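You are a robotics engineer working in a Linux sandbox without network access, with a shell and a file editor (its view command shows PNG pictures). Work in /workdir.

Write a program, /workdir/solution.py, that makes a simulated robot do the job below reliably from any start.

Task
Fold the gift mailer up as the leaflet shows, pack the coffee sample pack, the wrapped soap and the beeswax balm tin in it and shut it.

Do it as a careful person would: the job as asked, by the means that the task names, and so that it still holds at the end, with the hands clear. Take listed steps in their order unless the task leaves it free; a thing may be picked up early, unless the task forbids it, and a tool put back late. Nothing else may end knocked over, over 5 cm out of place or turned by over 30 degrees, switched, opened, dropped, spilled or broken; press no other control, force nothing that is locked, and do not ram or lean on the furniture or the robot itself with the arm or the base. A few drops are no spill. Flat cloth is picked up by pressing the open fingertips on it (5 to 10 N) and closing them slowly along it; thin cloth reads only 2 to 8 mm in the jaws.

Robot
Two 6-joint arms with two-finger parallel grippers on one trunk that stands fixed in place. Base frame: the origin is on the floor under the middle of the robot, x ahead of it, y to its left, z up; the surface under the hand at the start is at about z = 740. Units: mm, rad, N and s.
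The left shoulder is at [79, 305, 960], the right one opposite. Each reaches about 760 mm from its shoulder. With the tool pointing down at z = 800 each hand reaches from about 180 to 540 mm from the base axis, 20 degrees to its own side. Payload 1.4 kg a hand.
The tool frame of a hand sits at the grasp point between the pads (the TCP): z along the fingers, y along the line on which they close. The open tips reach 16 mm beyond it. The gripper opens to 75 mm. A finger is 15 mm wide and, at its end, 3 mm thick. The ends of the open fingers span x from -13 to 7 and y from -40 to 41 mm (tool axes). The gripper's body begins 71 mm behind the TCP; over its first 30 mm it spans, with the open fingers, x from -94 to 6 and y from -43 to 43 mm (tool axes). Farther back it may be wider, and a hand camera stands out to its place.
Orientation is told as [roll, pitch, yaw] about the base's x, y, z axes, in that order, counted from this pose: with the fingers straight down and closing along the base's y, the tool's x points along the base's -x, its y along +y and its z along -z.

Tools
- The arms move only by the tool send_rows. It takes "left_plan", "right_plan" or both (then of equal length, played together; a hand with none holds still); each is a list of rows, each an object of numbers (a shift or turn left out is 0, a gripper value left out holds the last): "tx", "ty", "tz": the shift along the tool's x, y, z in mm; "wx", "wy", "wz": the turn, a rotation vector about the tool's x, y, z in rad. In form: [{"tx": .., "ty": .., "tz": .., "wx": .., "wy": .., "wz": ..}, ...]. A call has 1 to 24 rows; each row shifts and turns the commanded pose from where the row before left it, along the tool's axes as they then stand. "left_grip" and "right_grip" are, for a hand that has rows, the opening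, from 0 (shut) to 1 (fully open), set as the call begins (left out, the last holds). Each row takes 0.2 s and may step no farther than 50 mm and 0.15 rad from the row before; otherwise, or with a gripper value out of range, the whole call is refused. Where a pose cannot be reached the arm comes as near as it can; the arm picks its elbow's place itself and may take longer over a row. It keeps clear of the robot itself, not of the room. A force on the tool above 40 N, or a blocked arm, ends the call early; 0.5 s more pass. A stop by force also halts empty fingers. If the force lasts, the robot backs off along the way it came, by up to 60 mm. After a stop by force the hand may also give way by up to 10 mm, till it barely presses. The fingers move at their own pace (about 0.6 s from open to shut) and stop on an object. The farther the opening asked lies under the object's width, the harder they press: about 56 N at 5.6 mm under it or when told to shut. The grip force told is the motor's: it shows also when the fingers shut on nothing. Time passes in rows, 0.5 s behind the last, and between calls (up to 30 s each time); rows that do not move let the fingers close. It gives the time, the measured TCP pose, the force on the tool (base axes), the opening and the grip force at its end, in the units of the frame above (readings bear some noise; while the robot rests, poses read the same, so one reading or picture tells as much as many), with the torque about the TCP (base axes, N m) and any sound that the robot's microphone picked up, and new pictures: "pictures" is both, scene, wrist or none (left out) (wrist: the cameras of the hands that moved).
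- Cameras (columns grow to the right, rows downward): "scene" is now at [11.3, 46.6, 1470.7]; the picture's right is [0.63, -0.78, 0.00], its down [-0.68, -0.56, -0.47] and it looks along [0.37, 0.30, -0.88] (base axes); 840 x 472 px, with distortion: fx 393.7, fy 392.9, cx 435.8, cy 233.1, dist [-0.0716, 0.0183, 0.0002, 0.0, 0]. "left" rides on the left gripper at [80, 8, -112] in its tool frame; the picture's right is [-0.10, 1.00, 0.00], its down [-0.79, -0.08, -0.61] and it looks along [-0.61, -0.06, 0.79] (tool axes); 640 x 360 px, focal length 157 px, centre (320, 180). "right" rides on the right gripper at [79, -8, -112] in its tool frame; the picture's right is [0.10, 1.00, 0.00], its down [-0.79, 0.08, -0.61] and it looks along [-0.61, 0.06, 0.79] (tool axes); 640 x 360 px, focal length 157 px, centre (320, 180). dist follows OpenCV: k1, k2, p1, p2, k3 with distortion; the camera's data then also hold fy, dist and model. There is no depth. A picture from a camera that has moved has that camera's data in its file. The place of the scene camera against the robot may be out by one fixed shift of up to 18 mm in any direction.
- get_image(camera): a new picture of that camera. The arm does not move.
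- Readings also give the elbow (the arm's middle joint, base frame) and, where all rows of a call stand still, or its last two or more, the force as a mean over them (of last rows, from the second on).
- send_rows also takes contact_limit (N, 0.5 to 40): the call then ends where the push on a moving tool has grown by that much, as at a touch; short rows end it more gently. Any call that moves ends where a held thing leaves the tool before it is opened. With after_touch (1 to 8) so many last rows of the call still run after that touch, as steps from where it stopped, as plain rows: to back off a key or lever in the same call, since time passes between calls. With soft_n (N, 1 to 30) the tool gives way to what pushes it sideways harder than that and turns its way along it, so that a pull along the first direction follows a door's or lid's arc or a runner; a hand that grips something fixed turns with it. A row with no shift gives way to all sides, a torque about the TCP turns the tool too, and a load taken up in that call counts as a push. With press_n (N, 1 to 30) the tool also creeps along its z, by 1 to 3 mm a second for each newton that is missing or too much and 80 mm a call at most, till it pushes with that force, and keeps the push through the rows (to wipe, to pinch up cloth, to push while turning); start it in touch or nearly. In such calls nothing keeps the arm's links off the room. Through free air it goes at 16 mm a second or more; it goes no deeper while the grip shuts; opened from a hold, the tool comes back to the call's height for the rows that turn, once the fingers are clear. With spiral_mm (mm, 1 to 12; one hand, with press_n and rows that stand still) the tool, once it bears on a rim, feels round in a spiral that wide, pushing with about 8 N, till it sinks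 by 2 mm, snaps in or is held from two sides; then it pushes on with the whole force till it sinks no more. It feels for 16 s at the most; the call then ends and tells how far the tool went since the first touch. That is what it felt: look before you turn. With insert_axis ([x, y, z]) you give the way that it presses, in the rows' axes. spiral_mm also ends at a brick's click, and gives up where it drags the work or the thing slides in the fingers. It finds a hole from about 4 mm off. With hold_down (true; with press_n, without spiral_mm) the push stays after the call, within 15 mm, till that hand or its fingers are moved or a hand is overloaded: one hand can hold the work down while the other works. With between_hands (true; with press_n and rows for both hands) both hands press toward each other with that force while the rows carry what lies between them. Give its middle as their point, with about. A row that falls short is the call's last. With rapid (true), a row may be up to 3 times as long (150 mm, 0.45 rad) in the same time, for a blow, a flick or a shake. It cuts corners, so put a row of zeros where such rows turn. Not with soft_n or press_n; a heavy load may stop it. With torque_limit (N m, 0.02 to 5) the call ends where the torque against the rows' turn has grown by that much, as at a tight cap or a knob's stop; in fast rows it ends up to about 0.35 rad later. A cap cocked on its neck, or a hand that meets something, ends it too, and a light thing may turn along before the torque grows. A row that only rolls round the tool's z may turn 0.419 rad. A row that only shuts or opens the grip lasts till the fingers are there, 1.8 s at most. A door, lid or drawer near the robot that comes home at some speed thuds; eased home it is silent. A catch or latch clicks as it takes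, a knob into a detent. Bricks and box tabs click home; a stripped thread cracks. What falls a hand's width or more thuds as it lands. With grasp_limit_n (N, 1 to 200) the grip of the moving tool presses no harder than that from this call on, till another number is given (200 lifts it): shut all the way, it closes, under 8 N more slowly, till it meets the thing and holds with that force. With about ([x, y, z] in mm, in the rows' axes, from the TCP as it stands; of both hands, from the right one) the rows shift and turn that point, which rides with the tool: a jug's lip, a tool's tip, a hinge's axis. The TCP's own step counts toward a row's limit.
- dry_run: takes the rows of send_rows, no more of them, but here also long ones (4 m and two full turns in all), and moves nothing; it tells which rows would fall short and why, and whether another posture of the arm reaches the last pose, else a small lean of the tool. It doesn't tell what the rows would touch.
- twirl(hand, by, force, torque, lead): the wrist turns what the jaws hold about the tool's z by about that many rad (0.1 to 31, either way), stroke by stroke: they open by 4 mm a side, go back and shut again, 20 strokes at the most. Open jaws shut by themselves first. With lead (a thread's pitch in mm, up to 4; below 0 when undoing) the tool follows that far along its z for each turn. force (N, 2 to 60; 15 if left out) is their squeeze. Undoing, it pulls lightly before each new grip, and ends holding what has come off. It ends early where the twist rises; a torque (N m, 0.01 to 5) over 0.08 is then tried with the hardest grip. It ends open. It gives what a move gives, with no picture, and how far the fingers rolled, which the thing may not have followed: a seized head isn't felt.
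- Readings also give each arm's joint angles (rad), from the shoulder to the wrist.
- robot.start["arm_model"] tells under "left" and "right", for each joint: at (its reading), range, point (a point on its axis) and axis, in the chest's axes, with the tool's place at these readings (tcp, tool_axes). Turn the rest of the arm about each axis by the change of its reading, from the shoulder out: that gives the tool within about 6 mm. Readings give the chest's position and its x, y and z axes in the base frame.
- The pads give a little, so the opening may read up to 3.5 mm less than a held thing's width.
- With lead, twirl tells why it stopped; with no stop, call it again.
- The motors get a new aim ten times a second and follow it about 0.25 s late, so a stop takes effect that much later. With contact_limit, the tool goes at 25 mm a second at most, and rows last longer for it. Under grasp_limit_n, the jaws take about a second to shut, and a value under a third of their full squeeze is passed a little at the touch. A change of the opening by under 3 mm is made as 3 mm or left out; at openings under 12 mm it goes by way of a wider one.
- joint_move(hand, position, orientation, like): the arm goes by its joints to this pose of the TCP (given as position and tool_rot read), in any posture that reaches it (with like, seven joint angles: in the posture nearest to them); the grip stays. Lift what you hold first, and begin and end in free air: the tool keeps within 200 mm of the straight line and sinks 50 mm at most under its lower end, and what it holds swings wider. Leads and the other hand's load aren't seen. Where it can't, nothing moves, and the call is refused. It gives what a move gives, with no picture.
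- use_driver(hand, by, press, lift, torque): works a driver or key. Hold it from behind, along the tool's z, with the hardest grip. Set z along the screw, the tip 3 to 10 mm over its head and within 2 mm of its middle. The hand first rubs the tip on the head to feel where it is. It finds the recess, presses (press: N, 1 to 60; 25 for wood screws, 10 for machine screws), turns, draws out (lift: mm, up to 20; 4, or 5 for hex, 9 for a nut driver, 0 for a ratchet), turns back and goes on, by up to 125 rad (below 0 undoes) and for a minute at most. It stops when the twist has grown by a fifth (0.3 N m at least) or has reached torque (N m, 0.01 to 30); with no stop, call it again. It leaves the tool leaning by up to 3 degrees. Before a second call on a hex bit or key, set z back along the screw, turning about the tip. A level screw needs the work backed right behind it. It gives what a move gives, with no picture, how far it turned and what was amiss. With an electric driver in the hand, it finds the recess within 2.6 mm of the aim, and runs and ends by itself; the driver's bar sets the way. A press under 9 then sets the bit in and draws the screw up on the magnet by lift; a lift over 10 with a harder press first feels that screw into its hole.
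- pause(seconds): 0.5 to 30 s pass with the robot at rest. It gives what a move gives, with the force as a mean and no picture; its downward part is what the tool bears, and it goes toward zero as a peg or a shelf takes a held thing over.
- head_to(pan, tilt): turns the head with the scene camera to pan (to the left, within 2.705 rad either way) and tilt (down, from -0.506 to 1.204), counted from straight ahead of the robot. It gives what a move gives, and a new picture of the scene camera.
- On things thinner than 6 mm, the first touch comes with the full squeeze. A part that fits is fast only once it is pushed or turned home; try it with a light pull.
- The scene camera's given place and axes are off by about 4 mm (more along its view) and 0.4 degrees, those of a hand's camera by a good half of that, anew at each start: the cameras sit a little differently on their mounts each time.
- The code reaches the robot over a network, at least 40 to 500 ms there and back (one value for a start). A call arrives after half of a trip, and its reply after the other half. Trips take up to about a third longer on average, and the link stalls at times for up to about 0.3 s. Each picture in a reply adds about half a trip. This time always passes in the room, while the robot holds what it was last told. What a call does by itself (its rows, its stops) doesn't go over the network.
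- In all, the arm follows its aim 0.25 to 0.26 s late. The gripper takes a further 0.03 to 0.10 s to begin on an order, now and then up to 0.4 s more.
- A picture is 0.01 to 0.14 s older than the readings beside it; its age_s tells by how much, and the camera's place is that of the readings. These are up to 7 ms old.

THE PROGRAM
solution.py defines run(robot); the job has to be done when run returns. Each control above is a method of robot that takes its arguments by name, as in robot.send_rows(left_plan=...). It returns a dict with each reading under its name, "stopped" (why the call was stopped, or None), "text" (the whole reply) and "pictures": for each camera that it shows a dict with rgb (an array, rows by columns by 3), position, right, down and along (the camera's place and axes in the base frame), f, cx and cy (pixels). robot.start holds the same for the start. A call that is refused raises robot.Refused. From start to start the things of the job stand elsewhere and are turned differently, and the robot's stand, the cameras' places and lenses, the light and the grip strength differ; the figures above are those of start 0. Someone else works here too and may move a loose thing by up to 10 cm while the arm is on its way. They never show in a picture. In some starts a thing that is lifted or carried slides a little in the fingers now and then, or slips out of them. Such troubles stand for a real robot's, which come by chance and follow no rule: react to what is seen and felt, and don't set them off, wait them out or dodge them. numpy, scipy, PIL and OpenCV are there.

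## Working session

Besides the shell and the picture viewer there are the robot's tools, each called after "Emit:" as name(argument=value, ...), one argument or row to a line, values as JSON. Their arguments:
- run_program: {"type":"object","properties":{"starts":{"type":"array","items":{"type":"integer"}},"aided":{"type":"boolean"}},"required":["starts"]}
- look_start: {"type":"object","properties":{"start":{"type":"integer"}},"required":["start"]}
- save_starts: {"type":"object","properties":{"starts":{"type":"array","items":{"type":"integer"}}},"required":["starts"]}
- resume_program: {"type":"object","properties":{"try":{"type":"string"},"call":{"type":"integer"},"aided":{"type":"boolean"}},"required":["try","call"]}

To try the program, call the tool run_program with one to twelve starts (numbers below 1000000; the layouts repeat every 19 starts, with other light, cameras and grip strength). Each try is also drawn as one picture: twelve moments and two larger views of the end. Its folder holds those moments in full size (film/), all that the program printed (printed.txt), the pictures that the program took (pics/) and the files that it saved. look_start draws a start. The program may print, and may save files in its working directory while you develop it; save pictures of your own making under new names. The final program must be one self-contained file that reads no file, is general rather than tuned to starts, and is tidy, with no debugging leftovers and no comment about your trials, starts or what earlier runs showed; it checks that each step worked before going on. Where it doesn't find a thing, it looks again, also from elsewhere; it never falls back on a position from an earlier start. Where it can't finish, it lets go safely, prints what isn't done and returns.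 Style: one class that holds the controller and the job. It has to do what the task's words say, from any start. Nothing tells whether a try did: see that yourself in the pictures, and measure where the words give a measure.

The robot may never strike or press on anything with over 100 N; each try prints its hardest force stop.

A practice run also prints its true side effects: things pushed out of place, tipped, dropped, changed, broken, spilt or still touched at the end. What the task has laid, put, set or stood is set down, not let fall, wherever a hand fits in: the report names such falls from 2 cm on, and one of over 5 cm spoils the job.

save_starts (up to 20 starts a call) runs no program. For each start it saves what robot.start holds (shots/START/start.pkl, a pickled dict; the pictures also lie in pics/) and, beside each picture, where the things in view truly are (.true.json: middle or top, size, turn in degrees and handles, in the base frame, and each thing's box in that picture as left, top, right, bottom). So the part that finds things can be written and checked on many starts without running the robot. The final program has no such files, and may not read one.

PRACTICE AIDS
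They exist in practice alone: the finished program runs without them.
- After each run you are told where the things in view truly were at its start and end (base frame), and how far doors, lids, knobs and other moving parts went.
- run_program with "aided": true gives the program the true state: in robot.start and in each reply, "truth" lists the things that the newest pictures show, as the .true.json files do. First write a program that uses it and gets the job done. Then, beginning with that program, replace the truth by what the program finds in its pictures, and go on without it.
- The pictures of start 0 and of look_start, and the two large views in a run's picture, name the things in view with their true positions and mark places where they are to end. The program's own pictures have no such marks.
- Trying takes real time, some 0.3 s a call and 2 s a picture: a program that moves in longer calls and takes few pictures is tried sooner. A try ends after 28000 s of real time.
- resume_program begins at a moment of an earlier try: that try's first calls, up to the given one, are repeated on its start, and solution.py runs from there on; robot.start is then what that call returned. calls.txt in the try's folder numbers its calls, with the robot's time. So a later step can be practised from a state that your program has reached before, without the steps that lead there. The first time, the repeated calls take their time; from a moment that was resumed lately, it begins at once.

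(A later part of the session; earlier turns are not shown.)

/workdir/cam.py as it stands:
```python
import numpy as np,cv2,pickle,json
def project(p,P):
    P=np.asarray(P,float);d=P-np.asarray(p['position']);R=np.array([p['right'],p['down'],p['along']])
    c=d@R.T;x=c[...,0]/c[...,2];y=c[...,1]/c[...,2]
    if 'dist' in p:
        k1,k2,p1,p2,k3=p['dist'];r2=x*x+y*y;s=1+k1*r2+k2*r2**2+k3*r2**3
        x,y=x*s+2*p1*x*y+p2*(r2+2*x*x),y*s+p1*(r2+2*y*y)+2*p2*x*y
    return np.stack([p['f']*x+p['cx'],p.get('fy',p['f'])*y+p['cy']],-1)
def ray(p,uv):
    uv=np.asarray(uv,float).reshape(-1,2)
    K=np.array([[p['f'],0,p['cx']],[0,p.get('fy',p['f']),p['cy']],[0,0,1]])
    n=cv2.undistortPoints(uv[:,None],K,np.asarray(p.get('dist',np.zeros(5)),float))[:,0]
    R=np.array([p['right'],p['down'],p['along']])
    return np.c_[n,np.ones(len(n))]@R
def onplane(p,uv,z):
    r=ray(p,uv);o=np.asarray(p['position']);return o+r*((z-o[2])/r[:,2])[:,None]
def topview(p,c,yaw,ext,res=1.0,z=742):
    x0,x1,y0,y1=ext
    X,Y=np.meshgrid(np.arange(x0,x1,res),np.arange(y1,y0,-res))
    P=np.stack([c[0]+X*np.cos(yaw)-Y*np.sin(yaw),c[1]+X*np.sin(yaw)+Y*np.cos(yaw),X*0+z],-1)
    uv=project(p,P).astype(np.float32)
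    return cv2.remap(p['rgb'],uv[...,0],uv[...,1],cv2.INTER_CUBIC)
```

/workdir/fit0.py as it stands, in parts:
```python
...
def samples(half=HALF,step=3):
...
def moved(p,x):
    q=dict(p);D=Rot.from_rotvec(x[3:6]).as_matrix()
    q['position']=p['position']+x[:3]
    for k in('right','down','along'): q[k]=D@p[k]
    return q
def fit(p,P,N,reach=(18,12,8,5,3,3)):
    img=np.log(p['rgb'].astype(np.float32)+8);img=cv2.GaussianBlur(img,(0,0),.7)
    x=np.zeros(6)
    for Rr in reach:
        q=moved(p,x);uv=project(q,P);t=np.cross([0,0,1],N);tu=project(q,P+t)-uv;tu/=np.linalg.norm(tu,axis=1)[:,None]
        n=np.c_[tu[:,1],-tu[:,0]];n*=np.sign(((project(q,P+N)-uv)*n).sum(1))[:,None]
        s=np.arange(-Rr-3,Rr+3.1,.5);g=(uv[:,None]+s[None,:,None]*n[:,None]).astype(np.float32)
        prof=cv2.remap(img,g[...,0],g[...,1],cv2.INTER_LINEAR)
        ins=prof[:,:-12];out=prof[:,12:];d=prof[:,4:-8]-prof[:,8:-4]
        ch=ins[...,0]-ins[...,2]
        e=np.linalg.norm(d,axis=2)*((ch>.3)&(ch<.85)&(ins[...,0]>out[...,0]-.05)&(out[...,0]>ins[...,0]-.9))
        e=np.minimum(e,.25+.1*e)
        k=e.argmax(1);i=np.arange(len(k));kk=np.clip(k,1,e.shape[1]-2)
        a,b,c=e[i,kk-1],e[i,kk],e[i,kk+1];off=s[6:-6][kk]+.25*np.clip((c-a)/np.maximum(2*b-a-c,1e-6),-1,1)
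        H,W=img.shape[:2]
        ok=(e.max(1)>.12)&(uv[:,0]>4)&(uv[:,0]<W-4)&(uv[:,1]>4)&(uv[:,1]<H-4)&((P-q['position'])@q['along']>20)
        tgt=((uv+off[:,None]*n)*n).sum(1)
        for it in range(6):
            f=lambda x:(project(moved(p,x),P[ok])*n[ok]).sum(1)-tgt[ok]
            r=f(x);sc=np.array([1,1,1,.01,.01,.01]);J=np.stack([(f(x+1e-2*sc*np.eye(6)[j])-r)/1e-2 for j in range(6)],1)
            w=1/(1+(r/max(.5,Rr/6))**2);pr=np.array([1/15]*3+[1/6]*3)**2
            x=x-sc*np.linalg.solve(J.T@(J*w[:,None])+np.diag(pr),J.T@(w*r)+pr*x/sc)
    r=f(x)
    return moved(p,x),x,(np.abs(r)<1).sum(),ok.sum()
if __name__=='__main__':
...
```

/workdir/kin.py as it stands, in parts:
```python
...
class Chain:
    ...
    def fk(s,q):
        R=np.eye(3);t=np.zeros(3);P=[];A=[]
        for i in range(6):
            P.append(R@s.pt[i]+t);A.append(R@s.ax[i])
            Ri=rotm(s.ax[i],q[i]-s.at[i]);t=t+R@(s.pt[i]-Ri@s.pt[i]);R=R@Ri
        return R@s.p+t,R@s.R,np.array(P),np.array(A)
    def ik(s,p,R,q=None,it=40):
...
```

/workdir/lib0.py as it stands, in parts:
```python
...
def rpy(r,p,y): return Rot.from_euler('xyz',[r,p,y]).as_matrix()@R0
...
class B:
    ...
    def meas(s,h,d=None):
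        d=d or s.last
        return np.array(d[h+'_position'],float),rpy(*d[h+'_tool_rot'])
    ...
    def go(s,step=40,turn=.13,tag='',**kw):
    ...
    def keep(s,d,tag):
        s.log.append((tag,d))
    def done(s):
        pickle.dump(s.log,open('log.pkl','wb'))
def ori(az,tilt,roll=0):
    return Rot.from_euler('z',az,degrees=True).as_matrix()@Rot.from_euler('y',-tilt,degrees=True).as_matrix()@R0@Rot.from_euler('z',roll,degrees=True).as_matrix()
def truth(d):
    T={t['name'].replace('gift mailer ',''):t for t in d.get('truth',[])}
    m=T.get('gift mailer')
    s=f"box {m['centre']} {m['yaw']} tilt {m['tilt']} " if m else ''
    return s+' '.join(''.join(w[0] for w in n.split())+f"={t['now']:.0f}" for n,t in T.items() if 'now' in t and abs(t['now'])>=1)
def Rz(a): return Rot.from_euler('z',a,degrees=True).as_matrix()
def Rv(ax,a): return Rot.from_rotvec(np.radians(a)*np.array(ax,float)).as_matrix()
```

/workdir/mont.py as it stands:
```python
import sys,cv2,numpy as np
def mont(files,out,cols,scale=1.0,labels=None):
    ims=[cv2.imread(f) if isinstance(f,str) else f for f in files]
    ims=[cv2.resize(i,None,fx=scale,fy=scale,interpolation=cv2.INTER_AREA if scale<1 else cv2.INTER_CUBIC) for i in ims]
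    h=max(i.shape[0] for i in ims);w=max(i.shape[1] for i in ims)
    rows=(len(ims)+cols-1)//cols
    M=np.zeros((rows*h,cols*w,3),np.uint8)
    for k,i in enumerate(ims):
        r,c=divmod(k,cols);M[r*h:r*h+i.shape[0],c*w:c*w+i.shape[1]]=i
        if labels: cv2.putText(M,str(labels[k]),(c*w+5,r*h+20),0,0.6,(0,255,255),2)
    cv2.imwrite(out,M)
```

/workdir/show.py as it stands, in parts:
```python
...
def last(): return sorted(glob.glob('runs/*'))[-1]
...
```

View /workdir/v/a.png

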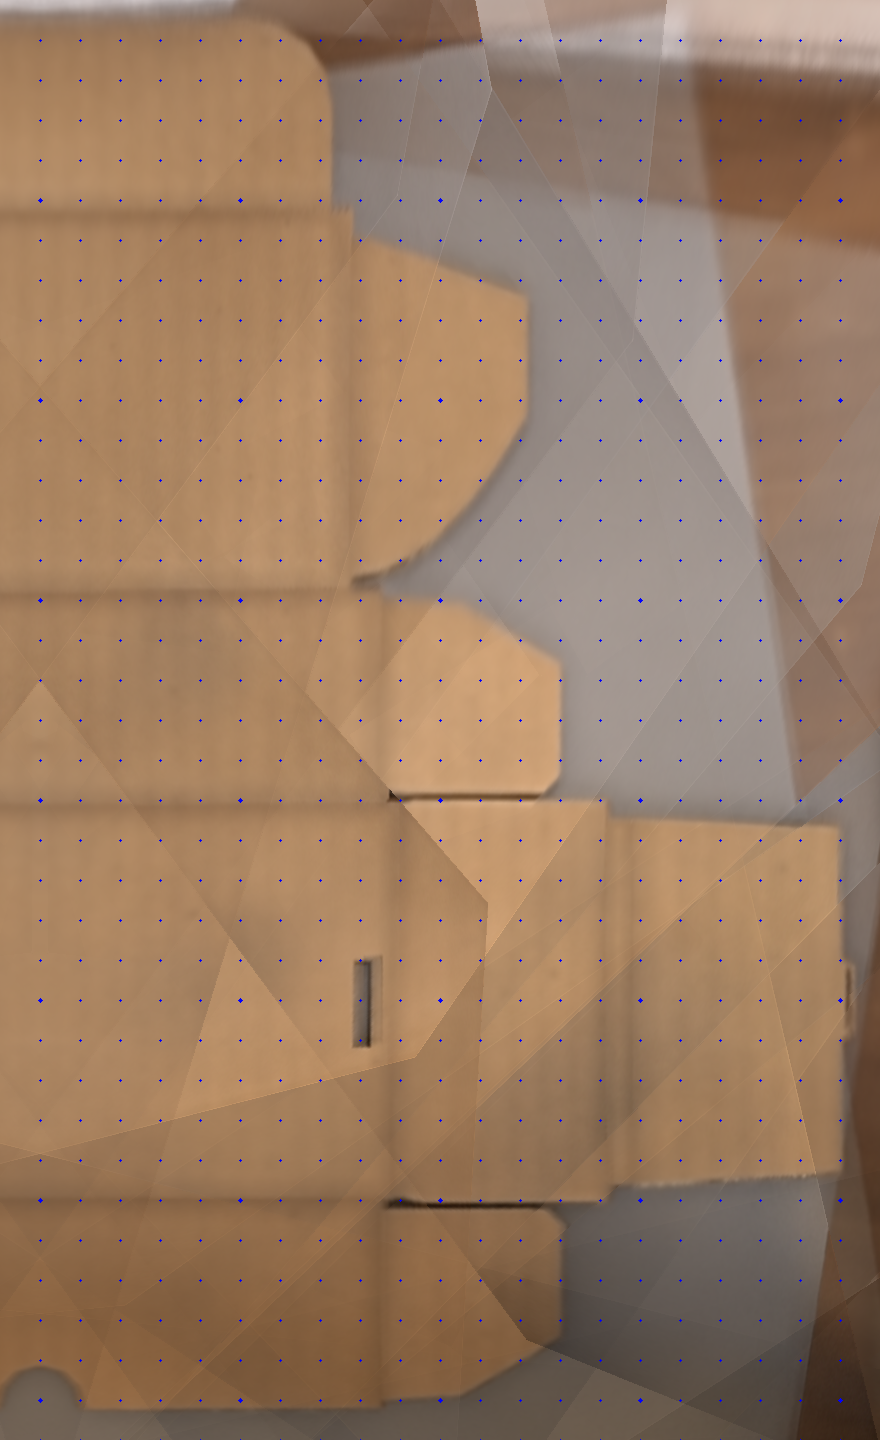

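```bash
cd /workdir; python3 - <<'E'
s=open('fit0.py').read()
import re
new="HALF=[(0,-91.5),(7.2,-94.5),(10.3,-101.7),(85.3,-101.7),(85.3,-100),(105,-98.5),(130.3,-83.2),(130.3,-55.8),(126,-51.8),None,(131,-49.8),(141.7,-49.8),(141.7,-45.8),(200,-43.2),(200,-11),None,(200,11),(200,43.2),(141.7,45.8),(141.7,49.8),(131,49.8),None,(126,51.8),(130.3,55.8),(130.3,83.2),(105,98.5),(88,99.8),None,(88,107),(97,112.5),(106,122.5),(114,133.5),(122,146),(122,174.8),(78,190.7),(78,197),None,(73,198),(73,227),(70,235),(63,241),(54,243.7),(0,243.7),None,(78.5,10.5),(78.5,-10.5)]"
s=re.sub(r'HALF=\[.*\]',new,s,count=1).replace('(78.5,10.5),(78.5,-10.5)','(78.5,-10.5),(78.5,10.5)')
open('fit0.py','w').write(s)
E
cat > err.py <<'E'
from fit0 import *
from kin import Chain,J
from lib0 import rpy
from scipy.optimize import least_squares
np.set_printoptions(precision=2,suppress=True,linewidth=200)
st=pickle.load(open('shots/17/start.pkl','rb'))
P,N=samples();yaw=np.radians(-81);Rb=Rot.from_euler('z',yaw).as_matrix();C=np.array([367,133,740.])
Pw=P@Rb.T+[367,133,742.5];Nw=N@Rb.T
def truepose(d,h):
    p=d['pictures'][h];q,x,a,b=fit(p,Pw,Nw)
    D=Rot.from_rotvec(x[3:]).as_matrix();pm=np.array(d[h+'_position']);Rm=rpy(*d[h+'_tool_rot'])
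    return q['position']+D@(pm-p['position']),D@Rm,pm,Rm,a
M=np.array([0,0,1.47,0.98,0.47,0.40,0.37])
def grav(c,q):
    p,R,Pt,A=c.fk(q)
    com=[Pt[0],(Pt[1]+Pt[2])/2,(Pt[2]+Pt[3])/2,(Pt[3]+Pt[4])/2,(Pt[4]+Pt[5])/2,p+R@[-35,0,-85]];m=[.1,1.47,.98,.47,.4,.7]
    return np.array([sum(A[i]@np.cross((com[k]-Pt[i])/1000,[0,0,-9.81*m[k]]) for k in range(i,6)) for i in range(6)])
if __name__=='__main__':
  L=pickle.load(open('runs/004_start17/log.pkl','rb'))
  for h,tag in(('left','calL'),('right','calR')):
    c=Chain(st['arm_model'][h]);D=[]
    for t,d in L:
        if t==tag:
            pt,Rt,pm,Rm,a=truepose(d,h);q=np.array(d[h+'_joint angles'])[J];qt,e=c.ik(pt,Rt,q);qm,_=c.ik(pm,Rm,q)
            print(h,a,'tip',pt+Rt[:,2]*16-pm-Rm[:,2]*16,'dq',np.degrees(qt-qm),'tau',grav(c,q)[1:],'q6 %.2f'%q[5])
  L=pickle.load(open('runs/006_start17/log.pkl','rb'))
  for t,d in L:
    if t=='x':
        h='right';pt,Rt,pm,Rm,a=truepose(d,h);q=np.array(d[h+'_joint angles'])[J];qt,e=c.ik(pt,Rt,q);qm,_=c.ik(pm,Rm,q)
        o=np.array([0,37.5,16]);print(a,(pt+Rt@o-C)@Rb,(pm+Rm@o-C)@Rb,np.degrees(qt-qm))
E
python3 err.py
```

```text
left 266 tip [ 1.65 -0.09 -0.32] dq [ 0.85 -0.81  1.08 -1.3   2.28  1.46] tau [10.09  5.07  0.1   0.03  0.  ] q6 0.41
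left 265 tip [ 1.37 -0.01  0.85] dq [ 0.92 -0.8   1.01 -1.19  2.63  2.14] tau [10.21  4.98  0.11 -0.    0.  ] q6 -0.05
left 240 tip [-0.77  0.59  1.52] dq [ 1.05 -0.95  1.21 -1.13  2.55  1.75] tau [7.78 4.51 0.63 0.01 0.  ] q6 -0.08
left 198 tip [-0.45  1.99  1.59] dq [ 0.85 -1.13  1.59 -1.55  2.82  1.95] tau [9.52 4.87 0.59 0.08 0.  ] q6 -0.53
left 188 tip [-3.34  1.36  1.62] dq [ 1.3  -1.05  1.57 -1.48  2.75  2.07] tau [7.93 4.4  0.84 0.09 0.03] q6 -1.52
left 197 tip [-0.86 -0.37 -0.21] dq [ 1.21 -1.19  1.54 -1.44  3.19  1.94] tau [ 9.08  4.66  0.73  0.21 -0.03] q6 0.40
left 192 tip [0.97 0.97 0.66] dq [ 0.75 -1.6   1.97 -2.2   1.98  1.65] tau [ 7.82  4.07  0.1   0.   -0.  ] q6 0.01
left 212 tip [ 5.08  1.1  -1.66] dq [ 0.2   0.8  -1.13  0.11  1.42  0.93] tau [ 9.56  3.96 -0.44  0.   -0.  ] q6 0.00
left 267 tip [-2.95  1.02  3.72] dq [ 0.88 -1.4   1.79 -1.34  1.9   1.57] tau [ 8.85  4.69  0.42 -0.06  0.01] q6 -1.55
left 207 tip [-1.59 -0.83  2.91] dq [ 1.14 -1.28  1.47 -1.05  2.59  1.88] tau [10.    5.    0.39  0.01  0.  ] q6 -0.10
left 201 tip [-1.67  2.69  0.18] dq [ 0.53 -1.48  1.94 -1.57  1.83  1.  ] tau [ 7.64  4.5   0.41  0.08 -0.01] q6 1.37
left 187 tip [1.52 0.52 0.5 ] dq [ 0.75 -0.44  0.67 -0.87  2.58  1.74] tau [10.53  5.1   0.39  0.01 -0.  ] q6 -0.06
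left 175 tip [-1.23 -0.02  1.39] dq [ 0.99 -0.93  1.53 -1.39  2.85  1.57] tau [11.18  5.3   0.75  0.03 -0.  ] q6 -0.15
left 211 tip [ 1.05 -1.1   0.4 ] dq [ 1.08 -0.69  0.99 -1.32  2.47  1.97] tau [10.    4.35  0.11  0.   -0.  ] q6 -0.04
right 307 tip [ 1.94 -0.24 -4.73] dq [-0.24 -1.34  3.61 -2.73  0.28  1.62] tau [12.63  5.1   0.12  0.01 -0.  ] q6 0.12
right 277 tip [ 0.41 -1.23 -4.48] dq [-0.11 -0.2   1.46 -1.54  0.42  1.54] tau [11.65  5.75  0.76  0.   -0.  ] q6 -0.01
right 240 tip [ 0.94 -1.89 -3.59] dq [-0.2  -0.11  1.21 -1.42  0.34  1.33] tau [11.59  5.6   0.91  0.01 -0.  ] q6 -0.03
right 235 tip [-0.14 -0.2  -4.05] dq [-0.02 -0.15  1.26 -1.56  0.28  1.33] tau [11.08  5.11  0.38  0.   -0.  ] q6 0.00
right 279 tip [ 2.13 -1.55 -2.09] dq [-0.38  0.22  0.41 -0.73  0.02  0.99] tau [ 8.89  4.85  0.91  0.07 -0.03] q6 0.96
right 293 tip [ 0.47 -2.92 -4.38] dq [-0.28  0.38  0.55 -0.89  0.13  1.32] tau [ 8.9   4.85  0.9  -0.07  0.03] q6 -0.96
right 152 tip [ 0.91 -0.64 -3.83] dq [-0.12 -0.    0.89 -1.26  0.35  1.06] tau [10.57  4.83  0.13 -0.01  0.  ] q6 -0.04
right 129 tip [ 1.97  0.98 -5.61] dq [-0.15  0.17  0.69 -1.41  0.37  1.77] tau [12.24  4.65 -0.41 -0.01  0.  ] q6 -0.03
right 195 tip [ 3.4  -2.94 -3.17] dq [-0.51 -0.06  1.17 -1.61  0.05  1.1 ] tau [10.43  5.28  0.71  0.09 -0.02] q6 1.45
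right 257 tip [ 1.58 -2.25 -3.81] dq [-0.36 -0.12  1.19 -1.4   0.24  1.52] tau [11.32  5.54  0.69  0.01 -0.  ] q6 -0.02
right 334 tip [-1.49 -3.33 -4.83] dq [ 0.06  0.06  1.16 -1.27  0.51  1.74] tau [ 9.96  5.18  0.71 -0.08  0.02] q6 -1.46
right 256 tip [ 1.07 -1.75 -3.23] dq [-0.22  0.27  0.29 -0.33  0.35  1.39] tau [10.76  5.37  0.56 -0.    0.  ] q6 -0.02
right 224 tip [-0.85  0.28 -1.76] dq [ 0.14 -0.15  0.81 -0.93  0.55  1.56] tau [11.77  5.62  0.92  0.   -0.  ] q6 -0.01
right 253 tip [ 0.34 -0.74 -4.17] dq [-0.15  0.08  0.93 -1.26  0.14  1.32] tau [11.72  5.41  0.7  -0.   -0.  ] q6 0.02Traceback (most recent call last):
  File "/workdir/err.py", line 29, in <module>
    h='right';pt,Rt,pm,Rm,a=truepose(d,h);q=np.array(d[h+'_joint angles'])[J];qt,e=c.ik(pt,Rt,q);qm,_=c.ik(pm,Rm,q)
                            ~~~~~~~~^^^^^
  File "/workdir/err.py", line 11, in truepose
    D=Rot.from_rotvec(x[3:]).as_matrix();pm=np.array(d[h+'_position']);Rm=rpy(*d[h+'_tool_rot'])
                                                     ~^^^^^^^^^^^^^^^
KeyError: 'right_position'
```

```bash
cd /workdir; python3 - <<'E'
s=open('fit0.py').read()
s=s.replace("    return moved(p,x),x,(np.abs(r)<1).sum(),ok.sum()","    good=np.abs(r)<1.2;fit.m=(P[ok][good],n[ok][good],tgt[ok][good]);fit.rms=r[good].std()\n    return moved(p,x),x,(np.abs(r)<1).sum(),ok.sum()")
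open('fit0.py','w').write(s)
E
cat > err2.py <<'E'
from err import *
L=pickle.load(open('runs/004_start17/log.pkl','rb'))
for h,tag in(('left','calL'),('right','calR')):
    c=Chain(st['arm_model'][h]);D=[]
    for t,d in L:
        if t==tag:
            pt,Rt,pm,Rm,a=truepose(d,h);q=np.array(d[h+'_joint angles'])[J];qm,_=c.ik(pm,Rm,q);p=d['pictures'][h]
            D.append(dict(q=qm,m=fit.m,rms=fit.rms,pt=pt,Rt=Rt,p=p,cp=Rm.T@(p['position']-pm),cR=np.array([p['right'],p['down'],p['along']])@Rm,tau=grav(c,qm)))
    print(h,'free rms',np.mean([d['rms'] for d in D]),D[0]['cp'],D[1]['cp'],D[0]['cR'].ravel())
    def model(x,d,mode):
        q=d['q']+x[:6]
        if mode>=1: q=q+x[15:21]*d['tau']/np.array([10,10,5,1,1,1])
        if mode>=2: q=q+x[21:27]*np.tanh(d['tau']/.05)
        p,R,_,_=c.fk(q);p=p+x[12:15]*[1,1,1];cR=d['cR']@Rot.from_rotvec(x[9:12]).as_matrix()@R.T
        return p,R,dict(d['p'],position=p+R@(d['cp']+x[6:9]),right=cR[0],down=cR[1],along=cR[2])
    for mode in(0,1,2):
        pri=np.r_[[.05]*6,[2]*3,[.004]*3,.3,.3,.3,[.02]*6,[.01]*6]
        def res(x):
            return np.concatenate([((project(model(x,d,mode)[2],d['m'][0])*d['m'][1]).sum(1)-d['m'][2])*.3 for d in D]+[x/pri])
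        o=least_squares(res,np.zeros(27),x_scale=pri);x=o.x
        print(mode,'rms',o.fun[:-27].std()/.3,'off',np.degrees(x[:6]),'cam',x[6:9],np.degrees(x[9:12]),x[12:15],np.degrees(x[15:21]),np.degrees(x[21:]))
        E=[]
        for d in D:
            p,R,cam=model(x,d,mode);Rc=d['Rt']@Rot.from_rotvec(x[9:12]).as_matrix();pc=d['pt']+d['Rt']@d['cp']-Rc@(d['cp']+x[6:9])
            E.append(np.r_[pc+16*Rc[:,2]-p-16*R[:,2],np.degrees(Rot.from_matrix(Rc@R.T).as_rotvec())])
        print('   tip/rot scatter',np.std(E,0),np.abs(E).max(0))
L=pickle.load(open('runs/006_start17/log.pkl','rb'))
for t,d in L:
    if t=='x':
        d=dict(prev,pictures=d['pictures'])
        h='right';pt,Rt,pm,Rm,a=truepose(d,h);q=np.array(d[h+'_joint angles'])[J];qt,e=c.ik(pt,Rt,q);qm,_=c.ik(pm,Rm,q)
        o=np.array([0,37.5,16]);print(a,(pt+Rt@o-C)@Rb,(pm+Rm@o-C)@Rb,np.degrees(qt-qm))
    prev=d
E
python3 err2.py
```

```text
left free rms 0.37219977491392114 [  79.1     8.11 -112.56] [  79.03    8.21 -112.26] [-0.1   1.   -0.   -0.79 -0.08 -0.61 -0.61 -0.06  0.79]
0 rms 1.126800463703757 off [ 0.51 -0.05  0.94 -1.41  1.97  1.32] cam [-0.52 -0.2  -5.14] [0.19 0.05 0.  ] [ 0.07 -1.31 -0.33] [0. 0. 0. 0. 0. 0.] [0. 0. 0. 0. 0. 0.]
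   tip/rot scatter [1.04 0.97 0.68 0.34 0.37 0.22] [2.18 2.48 1.7  0.65 1.13 0.45]
1 rms 1.016088750872006 off [ 0.43 -1.97  1.23 -1.37  1.88  1.2 ] cam [-0.71 -0.39  1.  ] [ 0.23 -0.   -0.01] [ 0.18 -1.53 -0.04] [-0.    0.69  0.32  0.85  1.19  0.32] [0. 0. 0. 0. 0. 0.]
   tip/rot scatter [0.94 0.72 0.58 0.23 0.5  0.21] [2.31 1.7  1.38 0.44 1.52 0.47]
2 rms 0.9909900321822448 off [ 0.46 -1.92  1.26 -1.44  1.9   1.23] cam [-0.62 -0.27  0.9 ] [ 0.18 -0.03 -0.  ] [ 0.17 -1.44 -0.01] [ 0.    0.74  0.22  0.78 -0.51  0.03] [ 0.   -0.08  0.05  0.08  0.26  0.3 ]
   tip/rot scatter [0.91 0.72 0.59 0.24 0.51 0.22] [2.04 1.62 1.35 0.46 1.59 0.47]
right free rms 0.37800996505828166 [  79.8    -7.69 -111.54] [  79.92   -8.12 -111.84] [ 0.1   1.    0.   -0.79  0.08 -0.61 -0.61  0.06  0.79]
0 rms 0.8257072743967309 off [-0.18  0.16  0.74 -0.93  0.42  1.48] cam [-0.47  0.28 -0.53] [0.19 0.06 0.  ] [ 0.35 -0.05 -0.12] [0. 0. 0. 0. 0. 0.] [0. 0. 0. 0. 0. 0.]
   tip/rot scatter [0.76 0.84 0.72 0.17 0.15 0.21] [1.4  1.66 1.61 0.37 0.47 0.47]
1 rms 0.8071713088515796 off [-0.16  0.58  0.03 -1.02  0.44  1.49] cam [-0.62  0.27 -0.23] [ 0.18 -0.05 -0.  ] [ 0.27 -0.1  -0.06] [-0.   -0.5   0.82 -0.1   1.08  0.46] [0. 0. 0. 0. 0. 0.]
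   tip/rot scatter [0.73 0.78 0.83 0.15 0.15 0.21] [1.35 1.67 1.89 0.33 0.41 0.47]
2 rms 0.7891717719344781 off [-0.13  0.48  0.12 -1.2   0.51  1.5 ] cam [-0.57  0.06 -0.3 ] [ 0.23 -0.09 -0.01] [ 0.29 -0.09 -0.03] [ 0.   -0.44  0.78 -0.2   0.    0.06] [0.   0.02 0.   0.17 0.16 0.26]
   tip/rot scatter [0.71 0.72 0.77 0.17 0.17 0.2 ] [1.39 1.62 1.47 0.35 0.29 0.46]
238 [  74.54 -112.47    0.14] [  72.8  -112.3     3.82] [-0.19  0.15  0.79 -1.06  0.31  1.35]
231 [  74.57 -106.56   -0.1 ] [  74.1  -104.85    3.52] [-0.03  0.03  0.97 -1.23  0.07  1.47]
211 [ 73.19 -96.53  11.81] [ 73.89 -93.84  15.64] [ 0.08  0.14  0.77 -1.03  0.05  2.04]
```

```bash
cd /workdir; cat > lib1.py <<'E'
def rotm(a,t):
    K=np.array([[0,-a[2],a[1]],[a[2],0,-a[0]],[-a[1],a[0],0]]);return np.eye(3)+np.sin(t)*K+(1-np.cos(t))*K@K
JJ=[0,1,3,4,5,6]
class Chain:
    def __init__(s,m,chest=(0,0,960)):
        s.at=np.array(m['at'])[JJ];s.rng=np.array(m['range'])[JJ];s.pt=np.array(m['point'])[JJ]+chest
        s.ax=np.array(m['axis'])[JJ];s.ax/=np.linalg.norm(s.ax,axis=1)[:,None]
        s.p=np.array(m['tcp'])+chest;u,_,v=np.linalg.svd(np.array(m['tool_axes']).T);s.R=u@v
    def fk(s,q):
        R=np.eye(3);t=np.zeros(3);P=[];A=[]
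        for i in range(6):
            P.append(R@s.pt[i]+t);A.append(R@s.ax[i])
            Ri=rotm(s.ax[i],q[i]-s.at[i]);t=t+R@(s.pt[i]-Ri@s.pt[i]);R=R@Ri
        return R@s.p+t,R@s.R,np.array(P),np.array(A)
    def ik(s,p,R,q=None,it=40):
        q=s.at.copy() if q is None else q.copy()
        for _ in range(it):
            p1,R1,P,A=s.fk(q);e=np.r_[p-p1,200*Rot.from_matrix(R@R1.T).as_rotvec()]
            if np.linalg.norm(e)<.02:break
            Jm=np.r_[np.cross(A,p1-P).T,200*A.T]
            dq=np.linalg.solve(Jm.T@Jm+25*np.eye(6),Jm.T@e);dq*=min(1,.4/np.abs(dq).max())
            q=np.clip(q+dq,s.rng[:,0],s.rng[:,1])
        return q,np.linalg.norm(e)
OFF={'left':np.radians([.43,-1.3,1.55,-1.1,1.88,1.2]),'right':np.radians([-.18,.16,.74,-.93,.42,1.48])}
class C(B):
    """true-pose layer, in a box frame"""
    def setup(s,c,yaw,model):
        s.c=np.array(c,float);s.Rb=Rz(yaw);s.ch={h:Chain(model[h]) for h in model};s.quiet=True
    def q(s,h): return np.array(s.last[h+'_joint angles'])[JJ]
    def true(s,h,off=(0,0,16)):
        q,_=s.ch[h].ik(*s.meas(h),s.q(h));p,R,_,_=s.ch[h].fk(q+OFF[h]);return (p+R@off-s.c)@s.Rb,s.Rb.T@R
    def toread(s,h,p,R,off):
        R=s.Rb@R;p=s.c+s.Rb@np.array(p,float)-R@off
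        q,e=s.ch[h].ik(p,R,s.q(h))
        if e>1: print('unreachable',h,e,q)
        return s.ch[h].fk(q-OFF[h])[:2]
    def mv(s,h,p,R,off=(0,0,16),tag='',say=True,**kw):
        off=np.array(off,float)
        if 'grip' in kw: kw[h+'_grip']=kw.pop('grip')
        d=s.go(**{h:s.toread(h,p,R,off)},tag=tag,**kw)
        pt,Rt=s.true(h,off);qc,_=s.ch[h].ik(*s.cmd[h],s.q(h))
        if say: print(f"{tag} {h[0]} cmd {np.array(p,float)} at {pt} dq {np.degrees(s.q(h)-qc)} F {np.array(d[h+'_force'])@s.Rb} op {d[h+'_opening']} {d['stopped'] or ''}",truth(d))
        return d
    def pic(s,cam,tag):
        d=s.r.get_image(camera=cam);s.keep(dict(s.last,**d),tag);return d
E
python3 - <<'E'
import pickle
st=pickle.load(open('/workdir/shots/17/start.pkl','rb'))
open('/workdir/lib1.py','a').write('MODEL='+repr(st['arm_model'])+'\n')
E
cat > e3.py <<'E'
def run(robot):
    b=C(robot);b.setup([367,133,740.],-81,MODEL);Rb=b.Rb
    RL=Rb.T@Rv([1,0,0],-25)@ori(0,0)
    RR=Rb.T@Rv(Rb[:,0],12)@ori(99,10)
    b.mv('left',(-80,20,40),RL,grip=0,say=False)
    A=(0,37.5,16)
    b.mv('right',(75,-120,120),RR,A,grip=1,pictures='both',tag='pre')
    b.mv('left',(-80,20,-6),RL,step=10,tag='L')
    for z in (15,4,0,-2): b.mv('right',(75,-106,z),RR,A,tag='down')
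    for y in (-100,-96,-92,-88): b.mv('right',(75,y,-1),RR,A,tag='in')
    b.pic('right','x')
    for z in (2,5,8,11,15,20,25,30):
        b.mv('right',(75,-88+max(0,z-6)*.3,z),RR,A,tag='up')
        if z in(11,30): b.pic('right','x')
    b.done()
E
cat lib0.py lib1.py e3.py > solution.py
```

```text
(no output)
```

Emit:
run_program(
  starts=[17],
  aided=true,
)

```text
start 17: the program ran to its end; ended at 25 s after 22 calls; force stops 0; side effects: parcel box is still touched; picture: runs/007_start17/film.png
truly, at the start (base frame, mm): gift mailer middle [367.0, 133.0, 741.0], turned -81.0 degrees; coffee sample pack middle [437.0, -128.0, 756.0], turned -81.0 degrees; gift mailer inside top [371.0, 134.0, 743.0], turned -81.0 degrees; wrapped soap middle [351.0, -141.0, 756.0], turned -81.0 degrees; beeswax balm tin middle [279.0, -152.0, 756.0], turned -81.0 degrees; goods board middle [363.0, -139.0, 744.0], turned -81.0 degrees; gift mailer front wall middle [293.0, 122.0, 741.0], turned to 0.0 degrees (shut 90.0, open 0.0); gift mailer right inner wall middle [393.0, -39.0, 741.0], turned to 0.0 degrees (shut 90.0, open 0.0); gift mailer right front ear middle [310.0, 17.0, 741.0], turned to -0.0 degrees (shut 90.0, open 0.0); gift mailer right wall top middle [389.0, -10.0, 741.0], turned to -0.0 degrees (shut 90.0, open 0.0); gift mailer left front ear middle [278.0, 227.0, 741.0], turned to -0.0 degrees (shut 90.0, open 0.0); gift mailer right outer wall middle [384.0, 19.0, 741.0], turned to -0.0 degrees (shut 90.0, open 0.0); gift mailer left outer wall middle [349.0, 247.0, 741.0], turned to -0.0 degrees (shut 90.0, open 0.0); gift mailer left wall top middle [345.0, 276.0, 741.0], turned to -0.0 degrees (shut 90.0, open 0.0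); gift mailer back wall middle [442.0, 144.0, 741.0], turned to -0.0 degrees (shut 90.0, open 0.0); gift mailer right back ear middle [456.0, 39.0, 741.0], turned to 0.0 degrees (shut 90.0, open 0.0)
truly, at the end (base frame, mm): gift mailer middle [369.0, 132.0, 741.0], turned -80.0 degrees; coffee sample pack middle [437.0, -128.0, 756.0], turned -81.0 degrees; gift mailer inside top [373.0, 133.0, 743.0], turned -80.0 degrees; wrapped soap middle [351.0, -141.0, 756.0], turned -81.0 degrees; beeswax balm tin middle [279.0, -152.0, 756.0], turned -81.0 degrees; gift mailer left outer wall middle [349.0, 246.0, 742.0], turned to 0.0 degrees (shut 90.0, open 0.0); gift mailer left back ear middle [424.0, 249.0, 742.0], turned to 0.0 degrees (shut 90.0, open 0.0); gift mailer right front ear middle [314.0, 15.0, 742.0], turned to 0.0 degrees (shut 90.0, open 0.0); gift mailer left wall top middle [344.0, 275.0, 742.0], turned to -0.0 degrees (shut 90.0, open 0.0); gift mailer right outer wall middle [388.0, 19.0, 742.0], turned to 0.0 degrees (shut 90.0, open 0.0); gift mailer front wall middle [294.0, 120.0, 742.0], turned to 0.8 degrees (shut 90.0, open 0.0); gift mailer left inner wall middle [339.0, 304.0, 742.0], turned to -0.0 degrees (shut 90.0, open 0.0); gift mailer left front ear middle [278.0, 224.0, 742.0], turned to 0.0 degrees (shut 90.0, open 0.0); gift mailer back wall middle [443.0, 145.0, 741.0], turned to -0.0 degrees (shut 90.0, open 0.0); gift mailer right wall top middle [393.0, -10.0, 742.0], turned to -0.0 degrees (shut 90.0, open 0.0); gift mailer right inner wall middle [398.0, -39.0, 742.0], turned to -0.0 degrees (shut 90.0, open 0.0)
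truly, parts that move: gift mailer front wall turns from 90 (shut) to 0 (open) degrees: 0 at the start, 0 to 0.8 on the way, 0.8 at the end; gift mailer right inner wall turns from 90 (shut) to 0 (open) degrees: 0 at the start, 0 to 0 on the way, -0 at the end; gift mailer right front ear turns from 90 (shut) to 0 (open) degrees: -0 at the start, -0 to -0 on the way, 0 at the end; gift mailer right wall top turns from 90 (shut) to 0 (open) degrees: -0 at the start, -0 to -0 on the way, -0 at the end; gift mailer left front ear turns from 90 (shut) to 0 (open) degrees: -0 at the start, -0 to -0 on the way, 0 at the end; gift mailer right outer wall turns from 90 (shut) to 0 (open) degrees: -0 at the start, -0 to -0 on the way, 0 at the end; gift mailer left outer wall turns from 90 (shut) to 0 (open) degrees: -0 at the start, -0 to -0 on the way, 0 at the end; gift mailer left wall top turns from 90 (shut) to 0 (open) degrees: -0 at the start, -0 to -0 on the way, -0 at the end
1.0 tilt 0 
down r cmd [  75. -106.   15.] at [  71.5 -102.7   17.2] dq [ 0.1  0.4 -1.3  0.7  0.6  0.3] F [-0.1  0.7  2.2] op 74.9  box [367.0, 133.0, 741.0] -81.0 tilt 0 
down r cmd [  75. -106.    4.] at [  72.7 -102.7    5.6] dq [ 0.   0.5 -1.3  0.8  0.6  0.3] F [ 1.5 -1.   1.1] op 74.9  box [367.0, 133.0, 741.0] -81.0 tilt 0 
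down r cmd [  75. -106.    0.] at [  72.7 -103.3    2.5] dq [ 0.1  0.2 -1.   0.7  0.6  0.3] F [-0.4  0.9 -0.4] op 74.9  box [367.0, 133.0, 741.0] -81.0 tilt 0 
down r cmd [  75. -106.   -2.] at [  73.2 -104.2    0.4] dq [ 0.2  0.  -0.7  0.6  0.6  0.3] F [-0.8 -0.2  0.7] op 74.9  box [367.0, 133.0, 741.0] -81.0 tilt 0 
in r cmd [  75. -100.   -1.] at [  73.8 -100.4    0.5] dq [ 0.4 -0.1 -0.2  0.3  0.5  0.5] F [ 1.7 -1.6  0.2] op 74.9  box [367.0, 133.0, 741.0] -81.0 tilt 0 
in r cmd [ 75. -96.  -1.] at [ 75.1 -99.3   1. ] dq [ 0.3 -0.4  0.1  0.7  0.1  0.5] F [ 1.1 -1.7 -0.2] op 74.9  box [368.0, 133.0, 741.0] -81.0 tilt 0 
in r cmd [ 75. -92.  -1.] at [ 75.3 -98.8   0.6] dq [ 0.5 -0.3  0.1  1.1 -0.2  0.8] F [ 1.4 -1.9  0.6] op 74.9  box [368.0, 133.0, 742.0] -81.0 tilt 0 
in r cmd [ 75. -88.  -1.] at [ 75.4 -98.2   0.6] dq [ 0.7 -0.4  0.1  1.7 -0.5  0.9] F [ 1.1 -3.4 -1.2] op 74.9  box [368.0, 133.0, 742.0] -81.0 tilt 0 
up r cmd [ 75. -88.   2.] at [ 75.5 -98.3   0.4] dq [ 0.7  0.   0.2  1.2 -0.5  1.1] F [ 1.9 -2.4  0. ] op 74.9  box [368.0, 133.0, 742.0] -81.0 tilt 0 
up r cmd [ 75. -88.   5.] at [ 75.3 -98.2   1.3] dq [ 0.7  0.5  0.   1.1 -0.5  0.9] F [ 1.4 -4.1 -0.5] op 74.9  box [368.0, 133.0, 742.0] -81.0 tilt 0 
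up r cmd [ 75.  -87.4   8. ] at [ 76.3 -96.9   3.2] dq [ 0.6  0.7 -0.   1.1 -0.5  0.9] F [-0.5  0.7 -3.1] op 74.9  box [369.0, 132.0, 741.0] -80.0 tilt 0 
up r cmd [ 75.  -86.5  11. ] at [ 75.7 -93.6   6.9] dq [ 0.4  0.6  0.   0.7 -0.5  0.6] F [-4.6  1.7 -2.4] op 74.9  box [369.0, 132.0, 741.0] -80.0 tilt 0 
up r cmd [ 75.  -85.3  15. ] at [ 74.2 -89.2  10. ] dq [ 0.2  0.6  0.1 -0.2 -0.5  0.4] F [-2.6  1.  -1.6] op 74.9  box [369.0, 132.0, 741.0] -80.0 tilt 0 
up r cmd [ 75.  -83.8  20. ] at [ 73.9 -88.4  14.8] dq [ 0.4  0.5  0.3 -0.5 -0.4  0.5] F [-0.7 -0.7 -0.9] op 74.9  box [369.0, 132.0, 741.0] -80.0 tilt 0 
up r cmd [ 75.  -82.3  25. ] at [ 73.9 -86.7  19.5] dq [ 0.3  0.4  0.5 -0.6 -0.4  0.5] F [ 1.  -0.9 -1.5] op 74.9  box [369.0, 132.0, 741.0] -80.0 tilt 0 
up r cmd [ 75.  -80.8  30. ] at [ 74.3 -84.1  25.1] dq [ 0.3  0.5  0.3 -0.4 -0.3  0.4] F [-0.1 -0.5  0.2] op 74.9  box [369.0, 132.0, 741.0] -80.0 tilt 0
```

```bash
cd /workdir; cat >> lib1.py <<'E'
FLAT={'front wall':(0,-75.3),'back wall':(0,75.6),'left outer wall':(-114.8,0),'right outer wall':(114.8,0)}
def relocate(b,d):
    T={t['name'].replace('gift mailer ',''):t for t in d['truth']}
    PV={'front wall':(0,-49),'back wall':(0,49),'left outer wall':(-88.2,0),'right outer wall':(88.2,0)}
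    A=[(0,0)]+[PV[n] for n in PV if n in T];Bp=[T['gift mailer']['centre'][:2]]+[T[n]['pivot'][:2] for n in PV if n in T]
    A=np.array(A,float);Bp=np.array(Bp,float);a=A-A.mean(0);c=Bp-Bp.mean(0)
    y=np.degrees(np.arctan2((a[:,0]*c[:,1]-a[:,1]*c[:,0]).sum(),(a*c).sum())) if len(A)>2 else T['gift mailer']['yaw']
    b.Rb=Rz(y);b.c=np.r_[Bp.mean(0)-b.Rb[:2,:2]@A.mean(0),740]
def ang(d,n):
    return next((t['now'] for t in d['truth'] if t['name']=='gift mailer '+n),None)
E
cat > e3.py <<'E'
def run(robot):
    b=C(robot);b.setup([367,133,740.],-81,MODEL);Rb=b.Rb
    RL=Rb.T@ori(-81,15)
    b.mv('left',(-50,-50,40),RL,grip=.8,say=False)
    A=(0,-37.5,16)
    def RR(lean): return Rv([0,1,0],lean)@Rb.T@ori(9,0)
    b.mv('right',(140,-70,120),RR(0),A,grip=1,pictures='both',tag='pre')
    d=b.mv('left',(-50,-50,-12),RL,step=10,tag='L')
    for lean,push,n in [(5,15,1),(5,25,1),(-3,20,1),(12,25,1),(25,25,1),(40,25,1)]:
        relocate(b,d);R=RR(lean);print('---',lean,push,n)
        b.mv('right',(138,-70,15),R,A,say=False)
        b.mv('right',(136,-70,-3),R,A,say=False,step=8)
        b.mv('right',(130-push,-70,-2),R,A,tag='in',step=10)
        b.pic('right','x')
        d=b.mv('right',(130-push,-70,18),R,A,tag='up',n=n)
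        print(ang(d,'right front ear'),ang(d,'front wall'))
        if ang(d,'right front ear')>8: break
        d=b.mv('right',(138,-70,25),R,A,say=False)
    b.pic('right','x')
    b.done()
E
cat lib0.py lib1.py e3.py > solution.py
```

```text
(no output)
```

Emit:
run_program(
  starts=[17],
  aided=true,
)

```text
start 17: the program ran to its end; ended at 46 s after 40 calls; force stops 0; side effects: parcel box is still touched; parcel box front is still touched; picture: runs/008_start17/film.png
truly, at the start (base frame, mm): gift mailer middle [367.0, 133.0, 741.0], turned -81.0 degrees; coffee sample pack middle [437.0, -128.0, 756.0], turned -81.0 degrees; gift mailer inside top [371.0, 134.0, 743.0], turned -81.0 degrees; wrapped soap middle [351.0, -141.0, 756.0], turned -81.0 degrees; beeswax balm tin middle [279.0, -152.0, 756.0], turned -81.0 degrees; goods board middle [363.0, -139.0, 744.0], turned -81.0 degrees; gift mailer front wall middle [293.0, 122.0, 741.0], turned to 0.0 degrees (shut 90.0, open 0.0); gift mailer right inner wall middle [393.0, -39.0, 741.0], turned to 0.0 degrees (shut 90.0, open 0.0); gift mailer right front ear middle [310.0, 17.0, 741.0], turned to -0.0 degrees (shut 90.0, open 0.0); gift mailer right wall top middle [389.0, -10.0, 741.0], turned to -0.0 degrees (shut 90.0, open 0.0); gift mailer left front ear middle [278.0, 227.0, 741.0], turned to -0.0 degrees (shut 90.0, open 0.0); gift mailer right outer wall middle [384.0, 19.0, 741.0], turned to -0.0 degrees (shut 90.0, open 0.0); gift mailer left outer wall middle [349.0, 247.0, 741.0], turned to -0.0 degrees (shut 90.0, open 0.0); gift mailer left wall top middle [345.0, 276.0, 741.0], turned to -0.0 degrees (shut 90.0, open 0.0); gift mailer back wall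 middle [442.0, 144.0, 741.0], turned to -0.0 degrees (shut 90.0, open 0.0); gift mailer right back ear middle [456.0, 39.0, 741.0], turned to 0.0 degrees (shut 90.0, open 0.0)
truly, at the end (base frame, mm): gift mailer middle [367.0, 133.0, 741.0], turned -81.0 degrees; coffee sample pack middle [437.0, -128.0, 756.0], turned -81.0 degrees; gift mailer inside top [371.0, 134.0, 743.0], turned -81.0 degrees; wrapped soap middle [351.0, -141.0, 756.0], turned -81.0 degrees; beeswax balm tin middle [279.0, -152.0, 756.0], turned -81.0 degrees; gift mailer front wall middle [293.0, 122.0, 741.0], turned to -0.0 degrees (shut 90.0, open 0.0); gift mailer left front ear middle [278.0, 227.0, 742.0], turned to 0.0 degrees (shut 90.0, open 0.0); gift mailer right front ear middle [310.0, 17.0, 742.0], turned to 1.3 degrees (shut 90.0, open 0.0); gift mailer left outer wall middle [350.0, 247.0, 741.0], turned to 0.0 degrees (shut 90.0, open 0.0); gift mailer right wall top middle [389.0, -10.0, 742.0], turned to -0.0 degrees (shut 90.0, open 0.0); gift mailer right inner wall middle [393.0, -39.0, 742.0], turned to 0.0 degrees (shut 90.0, open 0.0); gift mailer right outer wall middle [384.0, 19.0, 742.0], turned to -0.0 degrees (shut 90.0, open 0.0); gift mailer left wall top middle [345.0, 276.0, 742.0], turned to -0.0 degrees (shut 90.0, open 0.0); goods board middle [363.0, -139.0, 744.0], turned -81.0 degrees; gift mailer left inner wall middle [341.0, 305.0, 742.0], turned to -0.0 degrees (shut 90.0, open 0.0); gift mailer left back ear middle [424.0, 249.0, 742.0], turned to 0.0 degrees (shut 90.0, open 0.0)
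truly, parts that move: gift mailer front wall turns from 90 (shut) to 0 (open) degrees: 0 at the start, 0 to 0 on the way, -0 at the end; gift mailer right inner wall turns from 90 (shut) to 0 (open) degrees: 0 at the start, 0 to 0 on the way, 0 at the end; gift mailer right front ear turns from 90 (shut) to 0 (open) degrees: -0 at the start, -0 to 1.4 on the way, 1.3 at the end; gift mailer right wall top turns from 90 (shut) to 0 (open) degrees: -0 at the start, -0 to -0 on the way, -0 at the end; gift mailer left front ear turns from 90 (shut) to 0 (open) degrees: -0 at the start, -0 to -0 on the way, 0 at the end; gift mailer right outer wall turns from 90 (shut) to 0 (open) degrees: -0 at the start, -0 to -0 on the way, -0 at the end; gift mailer left outer wall turns from 90 (shut) to 0 (open) degrees: -0 at the start, -0 to -0 on the way, 0 at the end; gift mailer left wall top turns from 90 (shut) to 0 (open) degrees: -0 at the start, -0 to -0 on the way, -0 at the end
3  0.6] F [-2.5 -3.9 19.8] op 60.1  box [367.0, 133.0, 742.0] -81.0 tilt 0 
--- 5 15 1
!! ['right hand out of reach, approached as far as the arm can: row 3 (row 3: the arm would meet the other arm; short by 5.0 mm and 0.0 rad)']
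in r cmd [115. -70.  -2.] at [128.8 -67.9  -1.2] dq [-1.2 -1.   1.8 -0.2  0.9 -1.2] F [ 3.4 -0.9  0.4] op 74.9  box [367.0, 133.0, 742.0] -81.0 tilt 0 
up r cmd [115. -70.  18.] at [125.3 -70.1  13.6] dq [-0.5 -0.3  1.9 -1.   1.  -0.7] F [-0.6  0.1 -1.8] op 74.9  box [367.0, 133.0, 742.0] -81.0 tilt 0 rfe=1
1.4 -0.0
--- 5 25 1
!! ['right hand out of reach, approached as far as the arm can: row 4 (row 4: the arm would meet the other arm; short by 8.0 mm and 0.0 rad)']
in r cmd [105. -70.  -2.] at [128.7 -68.8  -0.7] dq [-2.  -2.4  4.5 -1.4  1.  -2.1] F [ 2.4 -0.2 -0.7] op 74.9  box [367.0, 133.0, 742.0] -81.0 tilt 0 
up r cmd [105. -70.  18.] at [127.5 -68.2  12.3] dq [-1.9 -1.5  4.3 -2.1  1.  -2.1] F [ 0.5  0.2 -1.8] op 74.9  box [367.0, 133.0, 742.0] -81.0 tilt 0 rfe=1
1.3 -0.0
--- -3 20 1
!! ['right hand out of reach, approached as far as the arm can: row 1 (row 1: the arm would meet the other arm; short by 3.0 mm and 0.0 rad)']
in r cmd [110. -70.  -2.] at [149.5 -69.4   4.1] dq [-3.9 -6.1 10.5 -4.5 -0.2 -4.1] F [ 1.4 -2.3  1. ] op 74.9  box [367.0, 133.0, 742.0] -81.0 tilt 0 rfe=1
up r cmd [110. -70.  18.] at [148. -73.  12.] dq [-3.4 -5.1 11.4 -6.2 -0.2 -3.9] F [-2.2  2.4 -0.9] op 74.9  box [367.0, 133.0, 742.0] -81.0 tilt 0 rfe=1
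1.3 -0.0
--- 12 25 1
in r cmd [105. -70.  -2.] at [141.4 -70.5  -0. ] dq [-3.9 -4.5  8.  -3.3 -0.4 -3.9] F [ 1.6 -2.8  0.6] op 74.9  box [367.0, 133.0, 742.0] -81.0 tilt 0 rfe=1
up r cmd [105. -70.  18.] at [143.  -72.5  14.8] dq [-3.9 -3.8  7.9 -3.  -0.5 -3.9] F [-0.4 -0.4 -0.7] op 74.9  box [367.0, 133.0, 742.0] -81.0 tilt 0 rfe=1
1.3 -0.0
--- 25 25 1
in r cmd [105. -70.  -2.] at [143.1 -70.9  -1.7] dq [-4.5 -3.2  5.8 -0.9 -1.1 -4.9] F [ 0.7 -1.6  0.7] op 74.9  box [367.0, 133.0, 742.0] -81.0 tilt 0 rfe=1
up r cmd [105. -70.  18.] at [143.6 -72.4  13.5] dq [-4.5 -2.6  5.9 -1.1 -1.1 -4.8] F [ 0.5 -0.6 -1.6] op 74.9  box [367.0, 133.0, 742.0] -81.0 tilt 0 rfe=1
1.3 -0.0
--- 40 25 1
in r cmd [105. -70.  -2.] at [142.9 -70.   -1.5] dq [-5.2 -2.3  4.1  1.3 -2.  -6. ] F [-0.2 -1.9  0.5] op 74.9  box [367.0, 133.0, 741.0] -81.0 tilt 0 rfe=1
up r cmd [105. -70.  18.] at [142.8 -71.8  11.5] dq [-5.1 -1.2  4.   0.7 -2.  -6. ] F [ 0.3  1.  -2.6] op 74.9  box [367.0, 133.0, 741.0] -81.0 tilt 0 rfe=1
1.3 -0.0
```

```bash
cd /workdir; cat > e3.py <<'E'
def run(robot):
    b=C(robot);b.setup([367,133,740.],-81,MODEL);Rb=b.Rb
    b.go(left=([300,450,950],ori(0,0)))
    b.pic('scene','s')
    def RR(lean): return Rv([1,0,0],lean)@Rb.T@ori(99,10)
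    Bf=(0,-35,16)
    d=b.mv('right',(50,-32,60),RR(0),Bf,grip=1,pictures='wrist',tag='pre')
    for F in (6,12):
        relocate(b,d)
        b.mv('right',(50,-33,10),RR(2),Bf,tag='near',grip=1)
        b.mv('right',(50,-33,-14),RR(2),Bf,tag='press',step=8)
        b.mv('right',(50,-33,-14),RR(2),Bf,tag='close',grip=0,grasp_limit_n=F,n=8)
        b.pic('right','x')
        for a in (-3,-8,-14,-20):
            d=b.mv('right',(50,-33,-14),RR(a),Bf,tag='rot',n=2)
        b.pic('right','x')
        if ang(d,'front wall')>8: break
        d=b.mv('right',(50,-33,30),RR(0),Bf,grip=1)
    b.done()
E
cat lib0.py lib1.py e3.py > solution.py
```

```text
(no output)
```

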